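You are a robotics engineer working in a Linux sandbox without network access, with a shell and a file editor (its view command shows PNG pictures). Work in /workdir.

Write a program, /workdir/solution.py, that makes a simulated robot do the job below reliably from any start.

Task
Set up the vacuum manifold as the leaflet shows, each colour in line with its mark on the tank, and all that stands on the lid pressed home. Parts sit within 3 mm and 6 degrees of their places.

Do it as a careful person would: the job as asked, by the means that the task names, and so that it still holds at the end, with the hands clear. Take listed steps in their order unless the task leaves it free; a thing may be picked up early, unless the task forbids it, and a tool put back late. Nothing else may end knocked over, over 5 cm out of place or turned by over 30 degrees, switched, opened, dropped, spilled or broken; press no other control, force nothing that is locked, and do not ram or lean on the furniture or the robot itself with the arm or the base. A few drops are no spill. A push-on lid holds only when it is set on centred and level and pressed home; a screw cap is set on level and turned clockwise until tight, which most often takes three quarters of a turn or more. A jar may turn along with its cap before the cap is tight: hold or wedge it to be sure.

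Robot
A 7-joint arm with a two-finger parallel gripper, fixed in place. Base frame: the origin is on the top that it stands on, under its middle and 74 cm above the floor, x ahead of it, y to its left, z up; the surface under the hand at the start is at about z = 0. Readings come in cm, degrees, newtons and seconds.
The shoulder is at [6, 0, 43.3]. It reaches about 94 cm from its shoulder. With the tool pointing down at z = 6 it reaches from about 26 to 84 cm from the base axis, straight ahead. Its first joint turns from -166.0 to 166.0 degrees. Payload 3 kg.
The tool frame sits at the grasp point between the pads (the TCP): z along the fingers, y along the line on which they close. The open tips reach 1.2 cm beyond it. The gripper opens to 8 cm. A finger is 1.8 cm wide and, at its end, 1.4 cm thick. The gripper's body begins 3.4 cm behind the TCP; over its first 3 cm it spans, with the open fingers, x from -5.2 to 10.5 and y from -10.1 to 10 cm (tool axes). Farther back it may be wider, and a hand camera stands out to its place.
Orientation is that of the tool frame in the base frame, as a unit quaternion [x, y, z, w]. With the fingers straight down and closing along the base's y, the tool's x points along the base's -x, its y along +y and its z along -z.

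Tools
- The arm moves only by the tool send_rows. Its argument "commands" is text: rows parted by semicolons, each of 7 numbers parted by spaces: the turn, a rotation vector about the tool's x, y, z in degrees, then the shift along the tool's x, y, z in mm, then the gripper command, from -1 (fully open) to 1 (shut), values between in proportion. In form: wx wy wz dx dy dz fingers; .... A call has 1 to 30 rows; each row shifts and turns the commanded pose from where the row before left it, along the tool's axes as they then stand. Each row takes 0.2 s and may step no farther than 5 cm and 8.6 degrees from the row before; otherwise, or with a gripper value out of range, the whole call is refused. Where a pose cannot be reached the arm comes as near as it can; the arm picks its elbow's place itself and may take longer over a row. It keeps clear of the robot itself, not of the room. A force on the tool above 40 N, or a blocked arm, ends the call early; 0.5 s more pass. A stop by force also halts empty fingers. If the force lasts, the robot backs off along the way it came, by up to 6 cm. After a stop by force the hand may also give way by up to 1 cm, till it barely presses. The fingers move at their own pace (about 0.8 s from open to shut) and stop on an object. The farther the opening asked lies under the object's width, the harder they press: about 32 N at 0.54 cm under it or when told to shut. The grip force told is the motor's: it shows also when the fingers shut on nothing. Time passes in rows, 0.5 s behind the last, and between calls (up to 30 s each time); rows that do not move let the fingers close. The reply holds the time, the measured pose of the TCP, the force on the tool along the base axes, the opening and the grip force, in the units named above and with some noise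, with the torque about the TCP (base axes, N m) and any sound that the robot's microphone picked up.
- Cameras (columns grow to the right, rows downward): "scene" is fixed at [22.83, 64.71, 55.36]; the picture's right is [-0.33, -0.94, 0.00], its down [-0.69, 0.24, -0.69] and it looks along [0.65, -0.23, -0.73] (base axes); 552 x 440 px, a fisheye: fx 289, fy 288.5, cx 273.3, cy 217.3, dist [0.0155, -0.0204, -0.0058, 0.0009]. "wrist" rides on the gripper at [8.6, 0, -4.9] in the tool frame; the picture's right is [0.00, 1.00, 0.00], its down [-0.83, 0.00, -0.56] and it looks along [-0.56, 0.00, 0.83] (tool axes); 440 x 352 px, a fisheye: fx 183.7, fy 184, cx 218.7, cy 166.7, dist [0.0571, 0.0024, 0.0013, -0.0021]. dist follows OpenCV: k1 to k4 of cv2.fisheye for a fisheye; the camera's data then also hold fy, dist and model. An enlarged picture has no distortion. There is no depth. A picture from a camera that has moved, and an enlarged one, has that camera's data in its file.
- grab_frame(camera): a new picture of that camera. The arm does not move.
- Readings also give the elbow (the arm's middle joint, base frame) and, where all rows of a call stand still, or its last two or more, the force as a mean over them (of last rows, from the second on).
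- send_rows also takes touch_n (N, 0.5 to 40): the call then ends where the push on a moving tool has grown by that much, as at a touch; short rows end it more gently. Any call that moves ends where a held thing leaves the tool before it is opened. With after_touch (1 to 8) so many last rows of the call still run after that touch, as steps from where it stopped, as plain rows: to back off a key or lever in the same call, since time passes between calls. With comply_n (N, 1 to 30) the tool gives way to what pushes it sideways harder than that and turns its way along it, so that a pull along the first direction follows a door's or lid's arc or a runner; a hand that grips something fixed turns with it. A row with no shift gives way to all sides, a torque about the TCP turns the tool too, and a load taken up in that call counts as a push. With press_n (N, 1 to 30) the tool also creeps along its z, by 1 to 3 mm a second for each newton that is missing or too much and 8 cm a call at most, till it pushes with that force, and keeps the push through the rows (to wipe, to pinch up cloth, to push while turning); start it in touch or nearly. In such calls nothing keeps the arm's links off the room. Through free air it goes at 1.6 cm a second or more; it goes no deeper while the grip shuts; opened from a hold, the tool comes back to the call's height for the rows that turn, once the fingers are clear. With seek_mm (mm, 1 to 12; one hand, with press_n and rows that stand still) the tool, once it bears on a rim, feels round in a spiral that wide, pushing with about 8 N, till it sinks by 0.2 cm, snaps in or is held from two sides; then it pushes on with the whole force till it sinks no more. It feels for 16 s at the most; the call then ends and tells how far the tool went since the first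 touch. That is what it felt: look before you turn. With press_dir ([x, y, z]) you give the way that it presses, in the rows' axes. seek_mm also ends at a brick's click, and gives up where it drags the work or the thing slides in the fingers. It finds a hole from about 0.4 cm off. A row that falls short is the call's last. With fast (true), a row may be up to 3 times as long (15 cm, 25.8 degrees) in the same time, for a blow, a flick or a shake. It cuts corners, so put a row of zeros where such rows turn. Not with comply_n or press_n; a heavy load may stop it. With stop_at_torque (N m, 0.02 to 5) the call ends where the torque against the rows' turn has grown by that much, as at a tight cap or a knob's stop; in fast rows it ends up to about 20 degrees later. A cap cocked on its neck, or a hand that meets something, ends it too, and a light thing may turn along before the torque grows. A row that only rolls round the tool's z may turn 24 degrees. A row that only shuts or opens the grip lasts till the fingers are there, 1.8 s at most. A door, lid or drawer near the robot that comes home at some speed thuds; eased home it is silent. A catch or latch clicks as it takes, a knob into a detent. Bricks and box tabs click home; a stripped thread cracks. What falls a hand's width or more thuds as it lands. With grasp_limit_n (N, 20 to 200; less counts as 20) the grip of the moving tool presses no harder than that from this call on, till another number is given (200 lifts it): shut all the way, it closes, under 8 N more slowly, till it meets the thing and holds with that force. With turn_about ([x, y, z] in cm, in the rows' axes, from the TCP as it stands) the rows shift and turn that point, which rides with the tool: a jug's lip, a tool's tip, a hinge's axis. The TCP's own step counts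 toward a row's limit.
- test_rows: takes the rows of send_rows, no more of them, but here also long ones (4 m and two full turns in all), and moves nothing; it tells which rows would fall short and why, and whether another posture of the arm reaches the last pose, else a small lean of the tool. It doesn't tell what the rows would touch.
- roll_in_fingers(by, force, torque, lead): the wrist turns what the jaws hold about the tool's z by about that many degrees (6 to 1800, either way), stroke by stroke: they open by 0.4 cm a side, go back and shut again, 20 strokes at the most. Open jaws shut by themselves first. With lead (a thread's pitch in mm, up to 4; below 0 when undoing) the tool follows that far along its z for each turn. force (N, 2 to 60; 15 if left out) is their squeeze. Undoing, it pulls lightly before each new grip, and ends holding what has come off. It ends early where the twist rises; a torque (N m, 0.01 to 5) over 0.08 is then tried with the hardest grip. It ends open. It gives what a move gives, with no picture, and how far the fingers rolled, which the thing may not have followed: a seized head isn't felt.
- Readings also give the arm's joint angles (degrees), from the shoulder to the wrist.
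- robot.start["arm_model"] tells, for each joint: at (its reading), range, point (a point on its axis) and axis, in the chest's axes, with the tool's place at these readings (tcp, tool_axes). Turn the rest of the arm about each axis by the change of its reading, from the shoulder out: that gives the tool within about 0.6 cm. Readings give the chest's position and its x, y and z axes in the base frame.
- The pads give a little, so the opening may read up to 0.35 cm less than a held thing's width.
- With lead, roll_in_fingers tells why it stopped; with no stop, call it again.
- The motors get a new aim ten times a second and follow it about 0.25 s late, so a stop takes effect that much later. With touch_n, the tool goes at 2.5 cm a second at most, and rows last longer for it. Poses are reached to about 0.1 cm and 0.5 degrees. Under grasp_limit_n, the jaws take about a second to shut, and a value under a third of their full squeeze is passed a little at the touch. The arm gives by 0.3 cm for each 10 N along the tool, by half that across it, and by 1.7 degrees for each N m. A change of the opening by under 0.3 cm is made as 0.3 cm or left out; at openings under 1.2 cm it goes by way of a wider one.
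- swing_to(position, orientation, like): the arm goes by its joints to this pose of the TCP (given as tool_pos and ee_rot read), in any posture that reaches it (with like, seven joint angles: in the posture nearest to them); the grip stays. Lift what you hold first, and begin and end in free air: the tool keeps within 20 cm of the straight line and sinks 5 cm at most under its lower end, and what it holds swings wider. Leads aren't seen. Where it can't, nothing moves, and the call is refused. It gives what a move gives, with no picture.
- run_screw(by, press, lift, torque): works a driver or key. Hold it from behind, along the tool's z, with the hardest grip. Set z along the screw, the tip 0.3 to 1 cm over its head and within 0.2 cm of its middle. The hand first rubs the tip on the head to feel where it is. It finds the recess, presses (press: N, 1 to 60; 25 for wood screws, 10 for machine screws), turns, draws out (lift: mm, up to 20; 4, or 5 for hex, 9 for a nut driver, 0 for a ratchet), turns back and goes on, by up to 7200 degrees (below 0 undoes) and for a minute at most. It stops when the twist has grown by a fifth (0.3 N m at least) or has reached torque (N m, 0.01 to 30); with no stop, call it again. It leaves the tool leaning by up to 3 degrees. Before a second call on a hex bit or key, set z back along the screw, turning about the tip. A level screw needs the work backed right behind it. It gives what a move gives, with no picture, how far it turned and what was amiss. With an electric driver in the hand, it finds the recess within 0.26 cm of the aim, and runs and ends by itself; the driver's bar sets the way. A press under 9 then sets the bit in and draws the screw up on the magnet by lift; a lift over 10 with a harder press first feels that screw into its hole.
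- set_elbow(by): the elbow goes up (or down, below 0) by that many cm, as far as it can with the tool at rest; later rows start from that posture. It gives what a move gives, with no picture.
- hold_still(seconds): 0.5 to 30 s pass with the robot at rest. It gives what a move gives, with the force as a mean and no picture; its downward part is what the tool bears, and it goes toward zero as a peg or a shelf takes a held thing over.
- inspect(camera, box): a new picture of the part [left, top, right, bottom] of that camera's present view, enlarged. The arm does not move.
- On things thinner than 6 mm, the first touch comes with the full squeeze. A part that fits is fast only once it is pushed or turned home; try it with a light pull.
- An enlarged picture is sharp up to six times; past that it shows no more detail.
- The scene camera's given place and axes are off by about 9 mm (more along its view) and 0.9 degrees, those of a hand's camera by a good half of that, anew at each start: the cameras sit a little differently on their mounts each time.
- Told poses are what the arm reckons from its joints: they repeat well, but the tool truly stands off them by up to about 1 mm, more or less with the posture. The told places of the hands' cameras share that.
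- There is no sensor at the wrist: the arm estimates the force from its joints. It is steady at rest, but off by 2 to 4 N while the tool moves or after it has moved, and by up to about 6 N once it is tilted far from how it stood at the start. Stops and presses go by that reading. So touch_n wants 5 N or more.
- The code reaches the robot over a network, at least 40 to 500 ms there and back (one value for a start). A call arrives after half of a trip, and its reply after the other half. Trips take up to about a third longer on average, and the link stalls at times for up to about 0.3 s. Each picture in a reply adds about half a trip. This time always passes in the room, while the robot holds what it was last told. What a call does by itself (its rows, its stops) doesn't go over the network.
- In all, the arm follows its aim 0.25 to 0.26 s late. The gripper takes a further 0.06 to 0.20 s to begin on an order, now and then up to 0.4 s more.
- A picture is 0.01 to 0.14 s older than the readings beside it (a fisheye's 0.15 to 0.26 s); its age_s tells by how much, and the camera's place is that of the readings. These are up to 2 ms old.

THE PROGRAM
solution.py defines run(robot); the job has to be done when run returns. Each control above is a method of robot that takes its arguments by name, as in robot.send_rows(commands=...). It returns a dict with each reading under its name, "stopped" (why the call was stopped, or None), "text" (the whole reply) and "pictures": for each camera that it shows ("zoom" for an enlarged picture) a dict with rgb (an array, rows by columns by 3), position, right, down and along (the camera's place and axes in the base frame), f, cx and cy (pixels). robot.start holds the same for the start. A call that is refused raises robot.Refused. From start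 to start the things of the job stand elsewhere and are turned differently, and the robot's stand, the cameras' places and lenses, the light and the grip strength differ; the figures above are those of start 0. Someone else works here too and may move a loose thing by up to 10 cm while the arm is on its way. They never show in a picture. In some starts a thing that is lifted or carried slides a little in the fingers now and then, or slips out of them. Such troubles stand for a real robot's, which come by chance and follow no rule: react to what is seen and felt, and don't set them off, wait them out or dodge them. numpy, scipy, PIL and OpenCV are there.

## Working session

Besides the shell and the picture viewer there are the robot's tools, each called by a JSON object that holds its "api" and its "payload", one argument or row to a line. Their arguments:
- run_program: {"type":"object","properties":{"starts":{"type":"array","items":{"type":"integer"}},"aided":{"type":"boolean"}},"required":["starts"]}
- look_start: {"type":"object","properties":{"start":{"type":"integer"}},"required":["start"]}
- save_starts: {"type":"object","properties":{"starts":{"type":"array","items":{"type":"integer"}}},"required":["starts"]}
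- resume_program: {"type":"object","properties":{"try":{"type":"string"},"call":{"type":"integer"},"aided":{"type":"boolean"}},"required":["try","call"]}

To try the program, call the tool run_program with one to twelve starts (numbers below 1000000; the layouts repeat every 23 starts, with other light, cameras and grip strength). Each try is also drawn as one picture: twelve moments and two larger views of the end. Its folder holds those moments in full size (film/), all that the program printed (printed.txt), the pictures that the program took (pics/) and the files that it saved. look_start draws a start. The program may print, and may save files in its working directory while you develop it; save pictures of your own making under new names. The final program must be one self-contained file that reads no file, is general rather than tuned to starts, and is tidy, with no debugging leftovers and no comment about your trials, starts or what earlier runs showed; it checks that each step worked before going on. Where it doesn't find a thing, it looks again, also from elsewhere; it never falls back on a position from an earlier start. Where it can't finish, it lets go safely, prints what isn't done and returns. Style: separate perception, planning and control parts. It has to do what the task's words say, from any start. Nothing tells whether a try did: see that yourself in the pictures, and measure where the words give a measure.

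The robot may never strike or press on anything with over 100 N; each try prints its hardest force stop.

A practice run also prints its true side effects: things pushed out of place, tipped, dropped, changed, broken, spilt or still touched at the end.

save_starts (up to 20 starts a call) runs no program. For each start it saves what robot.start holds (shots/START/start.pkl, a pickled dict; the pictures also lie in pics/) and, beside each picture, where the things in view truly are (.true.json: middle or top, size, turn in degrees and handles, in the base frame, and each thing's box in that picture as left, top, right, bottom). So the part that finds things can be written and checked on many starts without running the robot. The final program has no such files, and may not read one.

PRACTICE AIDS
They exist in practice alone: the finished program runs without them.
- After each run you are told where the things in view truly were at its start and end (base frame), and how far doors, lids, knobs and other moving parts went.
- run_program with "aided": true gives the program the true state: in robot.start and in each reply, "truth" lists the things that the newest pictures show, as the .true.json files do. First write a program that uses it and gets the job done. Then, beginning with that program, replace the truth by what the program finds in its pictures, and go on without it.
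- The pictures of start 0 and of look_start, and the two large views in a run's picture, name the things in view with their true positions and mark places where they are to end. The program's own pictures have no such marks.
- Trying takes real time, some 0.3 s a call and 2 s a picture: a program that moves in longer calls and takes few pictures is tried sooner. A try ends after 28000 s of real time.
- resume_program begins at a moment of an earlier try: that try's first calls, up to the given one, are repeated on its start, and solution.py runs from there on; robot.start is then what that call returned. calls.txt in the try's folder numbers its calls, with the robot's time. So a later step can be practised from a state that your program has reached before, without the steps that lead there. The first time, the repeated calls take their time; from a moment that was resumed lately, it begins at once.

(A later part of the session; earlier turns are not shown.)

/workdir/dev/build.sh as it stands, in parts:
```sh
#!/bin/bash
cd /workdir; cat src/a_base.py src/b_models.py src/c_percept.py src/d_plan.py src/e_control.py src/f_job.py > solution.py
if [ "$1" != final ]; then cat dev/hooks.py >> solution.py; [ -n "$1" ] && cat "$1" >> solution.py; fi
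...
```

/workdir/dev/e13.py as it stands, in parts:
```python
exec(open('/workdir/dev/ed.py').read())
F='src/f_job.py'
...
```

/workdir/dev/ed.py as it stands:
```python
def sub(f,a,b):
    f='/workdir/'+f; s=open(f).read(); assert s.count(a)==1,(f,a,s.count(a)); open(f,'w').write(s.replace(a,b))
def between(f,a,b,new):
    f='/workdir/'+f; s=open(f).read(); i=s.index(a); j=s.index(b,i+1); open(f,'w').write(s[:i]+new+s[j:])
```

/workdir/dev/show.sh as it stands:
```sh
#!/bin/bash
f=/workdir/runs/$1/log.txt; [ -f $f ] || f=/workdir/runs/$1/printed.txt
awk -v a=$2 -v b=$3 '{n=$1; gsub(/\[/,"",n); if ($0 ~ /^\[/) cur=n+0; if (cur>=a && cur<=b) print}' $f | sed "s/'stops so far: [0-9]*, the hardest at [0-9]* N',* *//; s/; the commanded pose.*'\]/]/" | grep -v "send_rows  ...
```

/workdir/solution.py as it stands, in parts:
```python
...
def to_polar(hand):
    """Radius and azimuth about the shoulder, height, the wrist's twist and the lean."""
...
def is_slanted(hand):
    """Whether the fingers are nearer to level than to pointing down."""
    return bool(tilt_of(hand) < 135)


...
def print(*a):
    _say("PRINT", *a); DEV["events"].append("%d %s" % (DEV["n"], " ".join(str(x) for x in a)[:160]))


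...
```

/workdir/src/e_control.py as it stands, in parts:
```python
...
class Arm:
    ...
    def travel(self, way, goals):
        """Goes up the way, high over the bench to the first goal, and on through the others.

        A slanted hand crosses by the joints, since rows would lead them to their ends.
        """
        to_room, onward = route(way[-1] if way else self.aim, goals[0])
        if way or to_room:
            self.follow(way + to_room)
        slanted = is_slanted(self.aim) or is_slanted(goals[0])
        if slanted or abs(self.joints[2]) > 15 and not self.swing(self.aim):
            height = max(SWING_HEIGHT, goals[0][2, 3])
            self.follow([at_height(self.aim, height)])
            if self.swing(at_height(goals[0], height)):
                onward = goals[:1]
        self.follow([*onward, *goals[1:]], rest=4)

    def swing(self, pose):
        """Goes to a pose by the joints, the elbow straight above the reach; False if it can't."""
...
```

```bash
cd /workdir; dev/show.sh 037_start15 228 262 200; dev/show.sh 037_start19 252 264 200
```

```text
[229 526] SWING [87.7, 9.7, 15.3, 133.2, -4.5, 37.6, 73.8] [99.3, 9.3, 3.7, 133.2, -1.3, 37.5, 71.5] [0.01 0.   0.  ] None
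[231 532]    fit fit_fallen blue tap sup 0.29 n 20 [-0.34 -0.21  0.36  7.29  0.74  0.  ]
[231 532]    fit fit_fallen blue tap sup 0.09 n 8 [-0.53 -0.16  0.04  4.92  4.49  0.  ]
[231 532]    fit fit_fallen blue tap sup 0.32 n 31 [ 0.67 -0.07 -0.13 -0.22  9.54  0.  ]
[231 532]    fit fit_fallen blue tap sup 0.27 n 32 [ 0.14  0.07 -0.25 -2.23 11.65  0.  ]
[231 532]    fit fit_fallen blue tap sup 0.69 n 92 [-0.17 -0.04  0.05 -2.06 40.84  0.  ]
[231 532]    fit fit_fallen blue tap sup 0.78 n 92 [-0.   -0.   -0.    0.03  0.2  -0.  ]
[231 532]    fit fit_fallen blue tap sup 0.69 n 92 [-0.79 -0.04 -0.01 -1.94 20.94  0.  ]
[231 532]    fit fit_fallen blue tap sup 0.78 n 92 [-0.    0.   -0.    0.02  0.18 -0.  ]
[231 532]    fit fit_fallen blue tap sup 0.78 n 92 [-0.14 -0.04 -0.07 -1.83  0.06 -0.  ]
[231 532]    fit fit_fallen blue tap sup 0.78 n 92 [-0.   -0.   -0.   -0.02  0.01 -0.  ]
[231 532]    fit fit_fallen blue tap sup 0.33 n 37 [ 0.37 -0.13  0.69  3.72 14.58 -0.  ]
[231 532]    fit fit_fallen blue tap sup 0.35 n 38 [ 0.02  0.05  0.03 -2.19  0.93 -0.  ]
[231 532]    fit fit_fallen blue tap sup 0.27 n 20 [ 0.35  0.34 -0.09 -6.1  -1.97  0.  ]
[231 532]    fit fit_fallen blue tap sup 0.30 n 24 [ 0.15  0.16 -0.39  0.73 -6.8   0.  ]
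[231 532]    fit fit_fallen blue tap sup 0.38 n 52 [ 0.13  0.03 -0.58 -5.06 13.96  0.  ]
[231 532]    fit fit_fallen blue tap sup 0.68 n 75 [-0.08  0.02 -0.44  2.97  9.95  0.  ]
[231 532]    fit fit_fallen blue tap sup 0.64 n 74 [-0.15  0.02 -0.73 -1.89 -1.02  0.  ]
[231 532]    fit fit_fallen blue tap sup 0.65 n 74 [-0.    0.   -0.    0.02  0.11 -0.  ]
[231 532]    fit fit_fallen blue tap sup 0.57 n 74 [ -0.5    0.02  -0.74  -1.96 -20.94  -0.  ]
[231 532]    fit fit_fallen blue tap sup 0.65 n 74 [ 0.    0.    0.    0.01 -0.11 -0.  ]
[231 532]    fit fit_fallen blue tap sup 0.24 n 27 [-0.19 -0.01 -0.21  0.46 -2.9  -0.  ]
[231 532]    fit fit_fallen blue tap sup 0.29 n 40 [  0.12   0.05   0.09   6.06 -13.53   0.  ]
[231 532]    fit fit_fallen blue tap sup 0.33 n 37 [ -0.41   0.03   0.73   0.29 -15.48   0.  ]
[231 532]    fit fit_fallen blue tap sup 0.29 n 33 [ 0.05  0.05  0.2   1.05 -1.15 -0.  ]
[231 532]    fit fit_fallen blue tap sup 0.22 n 16 [-0.34 -0.15 -1.2   7.81  0.69  0.  ]
[231 532]    fit fit_fallen blue tap sup 0.30 n 21 [-0.01 -0.07 -0.16 -0.29  0.08 -0.  ]
[231 532]    fit fit_fallen blue tap sup 0.14 n 16 [ 0.35 -0.4   0.01 -6.52  1.11  0.  ]
[231 532]    fit fit_fallen blue tap sup 0.18 n 19 [-0.01 -0.32  0.23  4.    6.17  0.  ]
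[231 532]    fit fit_fallen blue tap sup 0.69 n 92 [ 1.52 -0.04 -0.56 -2.05 40.79 -0.  ]
[231 532]    fit fit_fallen blue tap sup 0.78 n 92 [-0.   -0.   -0.    0.    0.31 -0.  ]
[231 532]    fit fit_fallen blue tap sup 0.69 n 92 [ 1.01 -0.04 -0.01 -1.93 20.96  0.  ]
[231 532]    fit fit_fallen blue tap sup 0.78 n 92 [-0.   -0.   -0.    0.    0.15 -0.  ]
[231 532]    fit fit_fallen blue tap sup 0.78 n 92 [ 1.54 -0.04  0.58 -1.87  0.07 -0.  ]
[231 532]    fit fit_fallen blue tap sup 0.78 n 92 [ 0.    0.   -0.    0.02 -0.   -0.  ]
[231 532]    fit fit_fallen blue tap sup 0.23 n 22 [ 0.39 -0.11  0.5  -2.17 -4.84  0.  ]
[231 532]    fit fit_fallen blue tap sup 0.10 n 11 [ 0.5  -0.04 -0.16  0.23 -1.03 -0.  ]
[231 532]    fit fit_fallen blue tap sup 0.25 n 20 [ 0.35  0.13 -1.16 -4.03 -0.63 -0.  ]
[231 532]    fit fit_fallen blue tap sup 0.26 n 20 [ 0.14 -0.13  0.07  7.51 -9.95 -0.  ]
[231 532]    fit fit_fallen blue tap sup 0.39 n 53 [ 1.39  0.04 -1.83 -5.22 13.6   0.  ]
[231 532]    fit fit_fallen blue tap sup 0.68 n 75 [-0.07  0.02 -0.45  3.11 10.41 -0.  ]
[231 532]    fit fit_fallen blue tap sup 0.64 n 74 [ 1.54  0.02 -1.34 -1.91 -0.89 -0.  ]
[231 532]    fit fit_fallen blue tap sup 0.65 n 74 [ 0.    0.    0.    0.02 -0.12 -0.  ]
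[231 532]    fit fit_fallen blue tap sup 0.35 n 39 [ 1.04  0.04 -0.06  4.67 -0.62  0.  ]
[231 532]    fit fit_fallen blue tap sup 0.57 n 75 [  0.25  -0.08  -0.67  -6.44 -20.28  -0.  ]
[231 532]    fit fit_fallen blue tap sup 0.29 n 42 [  1.89   0.1   -0.16   5.09 -21.09  -0.  ]
[231 532]    fit fit_fallen blue tap sup 0.56 n 75 [  0.23  -0.07   0.09  -6.36 -20.78  -0.  ]
[231 532]    fit fit_fallen blue tap sup 0.25 n 23 [-0.39  0.15  0.48  3.27  4.29  0.  ]
[231 532]    fit fit_fallen blue tap sup 0.00 n 0 [-0.22 -0.   -0.3   1.15 -5.72 -0.  ]
[231 532] EVENT   FOUND blue tap [-4.28 51.53  1.27] went [-2.64  2.01] tilt 111 calls 12 err (array([-0.22, -0.33, -0.27]), 111)
[231 532] GRASP blue tap [ 54.06 102.29   1.68 -21.72 -36.06] ways 14 14
[232 541] SWING [78.4, 11.5, 21.7, 131.0, -7.1, 38.6, -107.1] [95.6, 10.7, 4.6, 131.1, -1.7, 38.3, -111.0] [-0.02 -0.01 -0.03] None
[237 556] EVENT   PUT toppled blue tap into lid lean 75
[239 565]       ~  ['out of reach, approached as far as the arm can: row 22 (row 22: joint 2, 5, 7 at its end (1 is at the shoulder); short by 3.6 cm and 0.0 degrees)'] [6.34, 40.07, 27.07] F [-0.6, -
[239 565] EVENT out of reach, approached as far as the arm can: row 22 (row 22: joint  [24.1, 98.4, 76.3, 158.9, -163.5, 157.1, 118.9]
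[239 565] PRINT Trying again, because the arm fell short of its aim.
[239 565] EVENT   PUT toppled blue tap into lid lean 75
[241 568]       ~  ['out of reach, approached as far as the arm can: row 3 (row 3: joint 2, 5, 7 at its end (1 is at the shoulder); short by 2.2 cm and 1.0 degrees)'] [6.49, 37.42, 29.06] F [-0.4, -1.
[241 568] EVENT out of reach, approached as far as the arm can: row 3 (row 3: joint 2, [23.1, 98.5, 78.5, 163.8, -161.5, 161.1, 118.7]
[241 568] PRINT Trying again, because the arm fell short of its aim.
[241 568] EVENT   PUT toppled blue tap into lid lean 75
[243 571]       ~  ['out of reach, approached as far as the arm can: row 2 (row 2: joint 2, 7 at its end (1 is at the shoulder); short by 2.9 cm and 0.0 degrees)'] [6.41, 36.04, 30.84] F [-1.1, -2.1, 
[243 571] EVENT out of reach, approached as far as the arm can: row 2 (row 2: joint 2, [23.4, 98.3, 82.0, 166.2, -157.0, 163.7, 119.8]
[243 571] PRINT Trying again, because the arm fell short of its aim.
[243 571] EVENT   PUT toppled blue tap into lid lean 75
[245 573]       ~  ['out of reach, approached as far as the arm can: row 2 (row 2: joint 2, 7 at its end (1 is at the shoulder); short by 2.5 cm and 1.0 degrees)'] [6.54, 35.13, 31.31] F [-1.8, -1.0, 
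[245 573] EVENT out of reach, approached as far as the arm can: row 2 (row 2: joint 2, [23.0, 98.5, 82.3, 167.8, -157.2, 165.0, 119.8]
[245 573] PRINT Trying again, because the arm fell short of its aim.
[245 573] EVENT   PUT toppled blue tap into lid lean 75
[247 576]       ~  ["out of reach, approached as far as the arm can: row 1 (row 1: the arm would meet the robot's body; short by 0.9 cm and 0.0 degrees)"] [6.42, 34.75, 33.48] F [-1.2, -0.9, -0.9] op 
[247 576] EVENT out of reach, approached as far as the arm can: row 1 (row 1: the arm  [24.0, 98.2, 87.4, 168.4, -152.3, 166.8, 119.8]
[247 576] PRINT Trying again, because the arm fell short of its aim.
[247 576] EVENT   PUT toppled blue tap into lid lean 75
[249 578]       ~  ["out of reach, approached as far as the arm can: row 1 (row 1: the arm would meet the robot's body; short by 2.9 cm and 0.0 degrees)"] [6.47, 34.75, 35.95] F [-1.8, -1.8, -2.5] op 
[249 578] EVENT out of reach, approached as far as the arm can: row 1 (row 1: the arm  [24.7, 97.9, 93.0, 168.6, -148.0, 167.9, 118.6]
[249 578] PRINT Trying again, because the arm fell short of its aim.
[249 578] EVENT GAVE UP blue tap the blue tap could not be put in its place [([7.8, 35.3, 34.4], 1, 110.0)]
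[258 614] SWING [53.7, 62.8, 73.4, 93.3, -53.9, 108.7, 14.3] [104.2, 31.4, 2.6, 96.8, -11.7, 87.0, -13.5] [ 0.04  0.01 -0.03] None
[259 616] GRASP green cartridge [37.05 90.57  6.56 -0.01 -0.  ] ways 11 11
[261 621]    fit locate cartridge tray sup 0.05 n 25 [ 0.03  0.32 -0.01  0.   -0.    1.48]
[261 621] PRINT Trying again, because the cartridge tray is not where it was.
[252 502]    fit fit_fallen blue tap sup 0.28 n 20 [-0.33 -0.11  0.37 12.03 -1.64  0.  ]
[252 502]    fit fit_fallen blue tap sup 0.22 n 37 [ 0.    0.07  0.09  2.58 -5.21 -0.  ]
[252 502]    fit fit_fallen blue tap sup 0.24 n 28 [ 0.8   0.24 -0.28 -0.5  13.45  0.  ]
[252 502]    fit fit_fallen blue tap sup 0.29 n 32 [ 0.08 -0.03 -0.14  0.56  5.12 -0.  ]
[252 502]    fit fit_fallen blue tap sup 0.75 n 98 [-0.3   0.15 -0.03  3.12 41.07 -0.  ]
[252 502]    fit fit_fallen blue tap sup 0.74 n 97 [-0.   -0.   -0.   -0.02  0.09 -0.  ]
[252 502]    fit fit_fallen blue tap sup 0.67 n 95 [-0.88  0.15 -0.13  2.91 21.1  -0.  ]
[252 502]    fit fit_fallen blue tap sup 0.75 n 96 [-0.   -0.   -0.   -0.01  0.06 -0.  ]
[252 502]    fit fit_fallen blue tap sup 0.73 n 96 [-0.18  0.15 -0.21  2.85  0.13 -0.  ]
[252 502]    fit fit_fallen blue tap sup 0.73 n 96 [-0.   -0.   -0.   -0.01  0.04 -0.  ]
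[252 502]    fit fit_fallen blue tap sup 0.34 n 32 [0.29 0.05 1.   1.12 5.46 0.  ]
[252 502]    fit fit_fallen blue tap sup 0.27 n 27 [ 0.11 -0.03 -0.03  1.26  3.8   0.  ]
[252 502]    fit fit_fallen blue tap sup 0.27 n 19 [ 0.31  0.01  0.24 -7.3  -0.96  0.  ]
[252 502]    fit fit_fallen blue tap sup 0.26 n 33 [ 0.02  0.    0.18 -6.3   6.23 -0.  ]
[252 502]    fit fit_fallen blue tap sup 0.69 n 77 [-0.03 -0.11 -0.84  2.94 23.72  0.  ]
[252 502]    fit fit_fallen blue tap sup 0.61 n 77 [-0.    0.    0.   -0.02  0.04 -0.  ]
[252 502]    fit fit_fallen blue tap sup 0.61 n 77 [-0.19 -0.11 -0.59  2.87 -1.18 -0.  ]
[252 502]    fit fit_fallen blue tap sup 0.62 n 77 [ 0.   -0.   -0.   -0.    0.01 -0.  ]
[252 502]    fit fit_fallen blue tap sup 0.56 n 78 [ -0.59  -0.11  -0.61   2.92 -21.14   0.  ]
[252 502]    fit fit_fallen blue tap sup 0.62 n 78 [ 0.   -0.    0.    0.01 -0.04 -0.  ]
[252 502]    fit fit_fallen blue tap sup 0.47 n 60 [  0.28  -0.1   -0.56   0.58 -34.39   0.  ]
[252 502]    fit fit_fallen blue tap sup 0.59 n 78 [-0.01 -0.01  0.01  2.34 -7.76 -0.  ]
[252 502]    fit fit_fallen blue tap sup 0.31 n 31 [-0.3  -0.05  0.99 -1.06 -5.63 -0.  ]
[252 502]    fit fit_fallen blue tap sup 0.33 n 31 [ 0.01  0.03  0.03 -1.41  0.41 -0.  ]
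[252 502]    fit fit_fallen blue tap sup 0.16 n 13 [-0.46  0.58  0.47  2.18 -7.38  0.  ]
[252 502]    fit fit_fallen blue tap sup 0.22 n 16 [ 0.14 -0.14 -0.08  8.83  3.63 -0.  ]
[252 502]    fit fit_fallen blue tap sup 0.07 n 9 [-0.1   0.01  0.35 -0.48 -8.59  0.  ]
[252 502]    fit fit_fallen blue tap sup 0.08 n 10 [ 0.38 -0.18 -0.23  1.89  3.68  0.  ]
[252 502]    fit fit_fallen blue tap sup 0.75 n 98 [ 1.4   0.15 -0.65  3.13 41.1  -0.  ]
[252 502]    fit fit_fallen blue tap sup 0.74 n 97 [ 0.   -0.    0.   -0.02  0.03 -0.  ]
[252 502]    fit fit_fallen blue tap sup 0.67 n 95 [ 0.92  0.15 -0.13  2.93 21.11 -0.  ]
[252 502]    fit fit_fallen blue tap sup 0.75 n 96 [ 0.   -0.   -0.    0.01  0.08 -0.  ]
[252 502]    fit fit_fallen blue tap sup 0.73 n 96 [ 1.5   0.15  0.44  2.86  0.19 -0.  ]
[252 502]    fit fit_fallen blue tap sup 0.73 n 96 [-0.   -0.   -0.   -0.   -0.04 -0.  ]
[252 502]    fit fit_fallen blue tap sup 0.17 n 16 [ 0.27 -0.11  0.88 -3.57  2.06 -0.  ]
[252 502]    fit fit_fallen blue tap sup 0.13 n 15 [ 0.65  0.12 -0.42 -1.13 -4.84 -0.  ]
[252 502]    fit fit_fallen blue tap sup 0.09 n 13 [ 0.39 -0.72  0.19  2.47  4.44 -0.  ]
[252 502]    fit fit_fallen blue tap sup 0.19 n 15 [-0.14  0.07  0.57 -4.07 -2.22  0.  ]
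[252 502]    fit fit_fallen blue tap sup 0.27 n 39 [ 0.42  0.24 -0.89 -3.62  3.02 -0.  ]
[252 502]    fit fit_fallen blue tap sup 0.35 n 47 [ 0.99 -0.31 -0.83  1.11  3.69  0.  ]
[252 502]    fit fit_fallen blue tap sup 0.61 n 77 [ 1.5  -0.11 -1.2   2.86 -1.23 -0.  ]
[252 502]    fit fit_fallen blue tap sup 0.62 n 77 [ 0.   -0.   -0.   -0.    0.01 -0.  ]
[252 502]    fit fit_fallen blue tap sup 0.34 n 41 [ 0.89 -0.16  0.04 -1.1  -6.67 -0.  ]
[252 502]    fit fit_fallen blue tap sup 0.57 n 77 [  0.25   0.07  -0.69   3.94 -14.53  -0.  ]
[252 502]    fit fit_fallen blue tap sup 0.38 n 52 [  1.82  -0.15  -0.02  -1.92 -26.25  -0.  ]
[252 502]    fit fit_fallen blue tap sup 0.57 n 77 [  0.16   0.04   0.04   4.58 -15.92  -0.  ]
[252 502]    fit fit_fallen blue tap sup 0.16 n 17 [-0.32 -0.26 -0.01 -0.1   0.64  0.  ]
[252 502]    fit fit_fallen blue tap sup 0.16 n 20 [ 0.01 -0.07  0.52 -5.08 -0.87 -0.  ]
[252 502] EVENT   FOUND blue tap [ 52.71 -21.71   1.27] went [0.43 7.36] tilt 111 calls 11 err (array([-0.31, -0.19, -0.27]), 111)
[252 502] GRASP blue tap [  50.02  -23.8     1.68 -135.88  -36.14] ways 14 14
[258 528] EVENT   PUT toppled blue tap into lid lean 75
[261 539]       ~  ['out of reach, approached as far as the arm can: row 5 (row 5: joint 5, 6 at its end (1 is at the shoulder); short by 2.3 cm and 0.0 degrees)'] [31.64, -13.26, 27.06] F [0.4, 1.3, 
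[261 539] EVENT out of reach, approached as far as the arm can: row 5 (row 5: joint 5, [-95.7, -66.9, 122.9, 146.5, 162.8, -33.0, -44.7]
[261 539] PRINT Trying again, because the arm fell short of its aim.
[261 539] EVENT   PUT toppled blue tap into lid lean 75
[262 540]       ~  ['out of reach, approached as far as the arm can: row 1 (row 1: joint 5, 6 at its end (1 is at the shoulder); short by 2.3 cm and 0.0 degrees)'] [31.54, -13.41, 29.26] F [0.7, -0.8,
[262 540] EVENT out of reach, approached as far as the arm can: row 1 (row 1: joint 5, [-92.6, -66.1, 117.9, 148.4, 163.5, -32.8, -49.4]
[262 540] PRINT Trying again, because the arm fell short of its aim.
[262 540] EVENT   PUT toppled blue tap into lid lean 75
[263 541]       ~  ['out of reach, approached as far as the arm can: row 1 (row 1: joint 5, 6 at its end (1 is at the shoulder); short by 1.2 cm and 0.0 degrees)'] [31.49, -13.63, 31.45] F [-1.0, 1.6,
[263 541] EVENT out of reach, approached as far as the arm can: row 1 (row 1: joint 5, [-89.9, -64.9, 113.0, 150.1, 163.0, -32.8, -53.0]
[263 541] PRINT Trying again, because the arm fell short of its aim.
[263 541] EVENT   PUT toppled blue tap into lid lean 75
[264 542]       ~  ['out of reach, approached as far as the arm can: row 1 (row 1: joint 5, 6 at its end (1 is at the shoulder); short by 1.0 cm and 0.0 degrees)'] [31.56, -13.78, 32.69] F [0.7, 0.2, 
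[264 542] EVENT out of reach, approached as far as the arm can: row 1 (row 1: joint 5, [-88.5, -64.7, 109.3, 150.6, 164.1, -32.8, -57.0]
[264 542] PRINT Trying again, because the arm fell short of its aim.
[264 542] EVENT   PUT toppled blue tap into lid lean 75
```

```bash
cd /workdir; cp -r src src_old9; python3 - <<'EOF'
exec(open('/workdir/dev/ed.py').read())
sub('src/e_control.py','''        A slanted hand crosses by the joints, since rows would lead them to their ends.
''','''        A slanted or wound-up hand crosses by the joints, since rows would lead them to their ends.
''')
sub('src/e_control.py','''        slanted = is_slanted(self.aim) or is_slanted(goals[0])
        if slanted or abs(self.joints[2]) > 15 and not self.swing(self.aim):
''','''        if (is_slanted(self.aim) or is_slanted(goals[0])
                or abs(self.joints[2]) > 15 and not self.swing(self.aim)
                or abs(self.joints[6] - to_polar(self.aim)[3]) > 180):
''')
EOF
cat dev/build.sh; dev/build.sh final; awk 'length>100' solution.py; wc -l solution.py; python3 -c "
import ast,sys,re
src=open('solution.py').read()
t=ast.parse(src)
names=[]
for n in ast.walk(t):
    if isinstance(n,(ast.FunctionDef,ast.ClassDef)): names.append(n.name)
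for n in t.body:
    if isinstance(n,ast.Assign):
        for tg in n.targets:
            for x in ast.walk(tg):
                if isinstance(x,ast.Name): names.append(x.id)
for nm in sorted(set(names)):
    if len(re.findall(r'\b'+nm+r'\b',src))<2 and not nm.startswith('__'): print('unused',nm)
"; grep -n "open(\|truth\|pickle\|import " solution.py; ls runs | sed 's/.*_start//' | sort -n | uniq | tr '\n' ' '
```

```text
#!/bin/bash
cd /workdir; cat src/a_base.py src/b_models.py src/c_percept.py src/d_plan.py src/e_control.py src/f_job.py > solution.py
if [ "$1" != final ]; then cat dev/hooks.py >> solution.py; [ -n "$1" ] && cat "$1" >> solution.py; fi
python3 -m pyflakes solution.py 2>/dev/null; python3 -c "import ast;ast.parse(open('solution.py').read())"; wc -l solution.py
2027 solution.py
2027 solution.py
9:import heapq
10:import itertools
11:from collections import namedtuple
13:import cv2
14:import numpy as np
15:from scipy.spatial.transform import Rotation
0 1 2 3 4 5 6 7 8 9 10 11 12 13 14 15 16 17 18 19 20 21 22 23 24 25 26 27 28 29 30 31 32 33 34 35 36 37 38 39 40 41 42 43 44 45 46 47 48 49 50 51 52 53 54 55 56 57 58 59 60 62 63 64 107 219 222 
```

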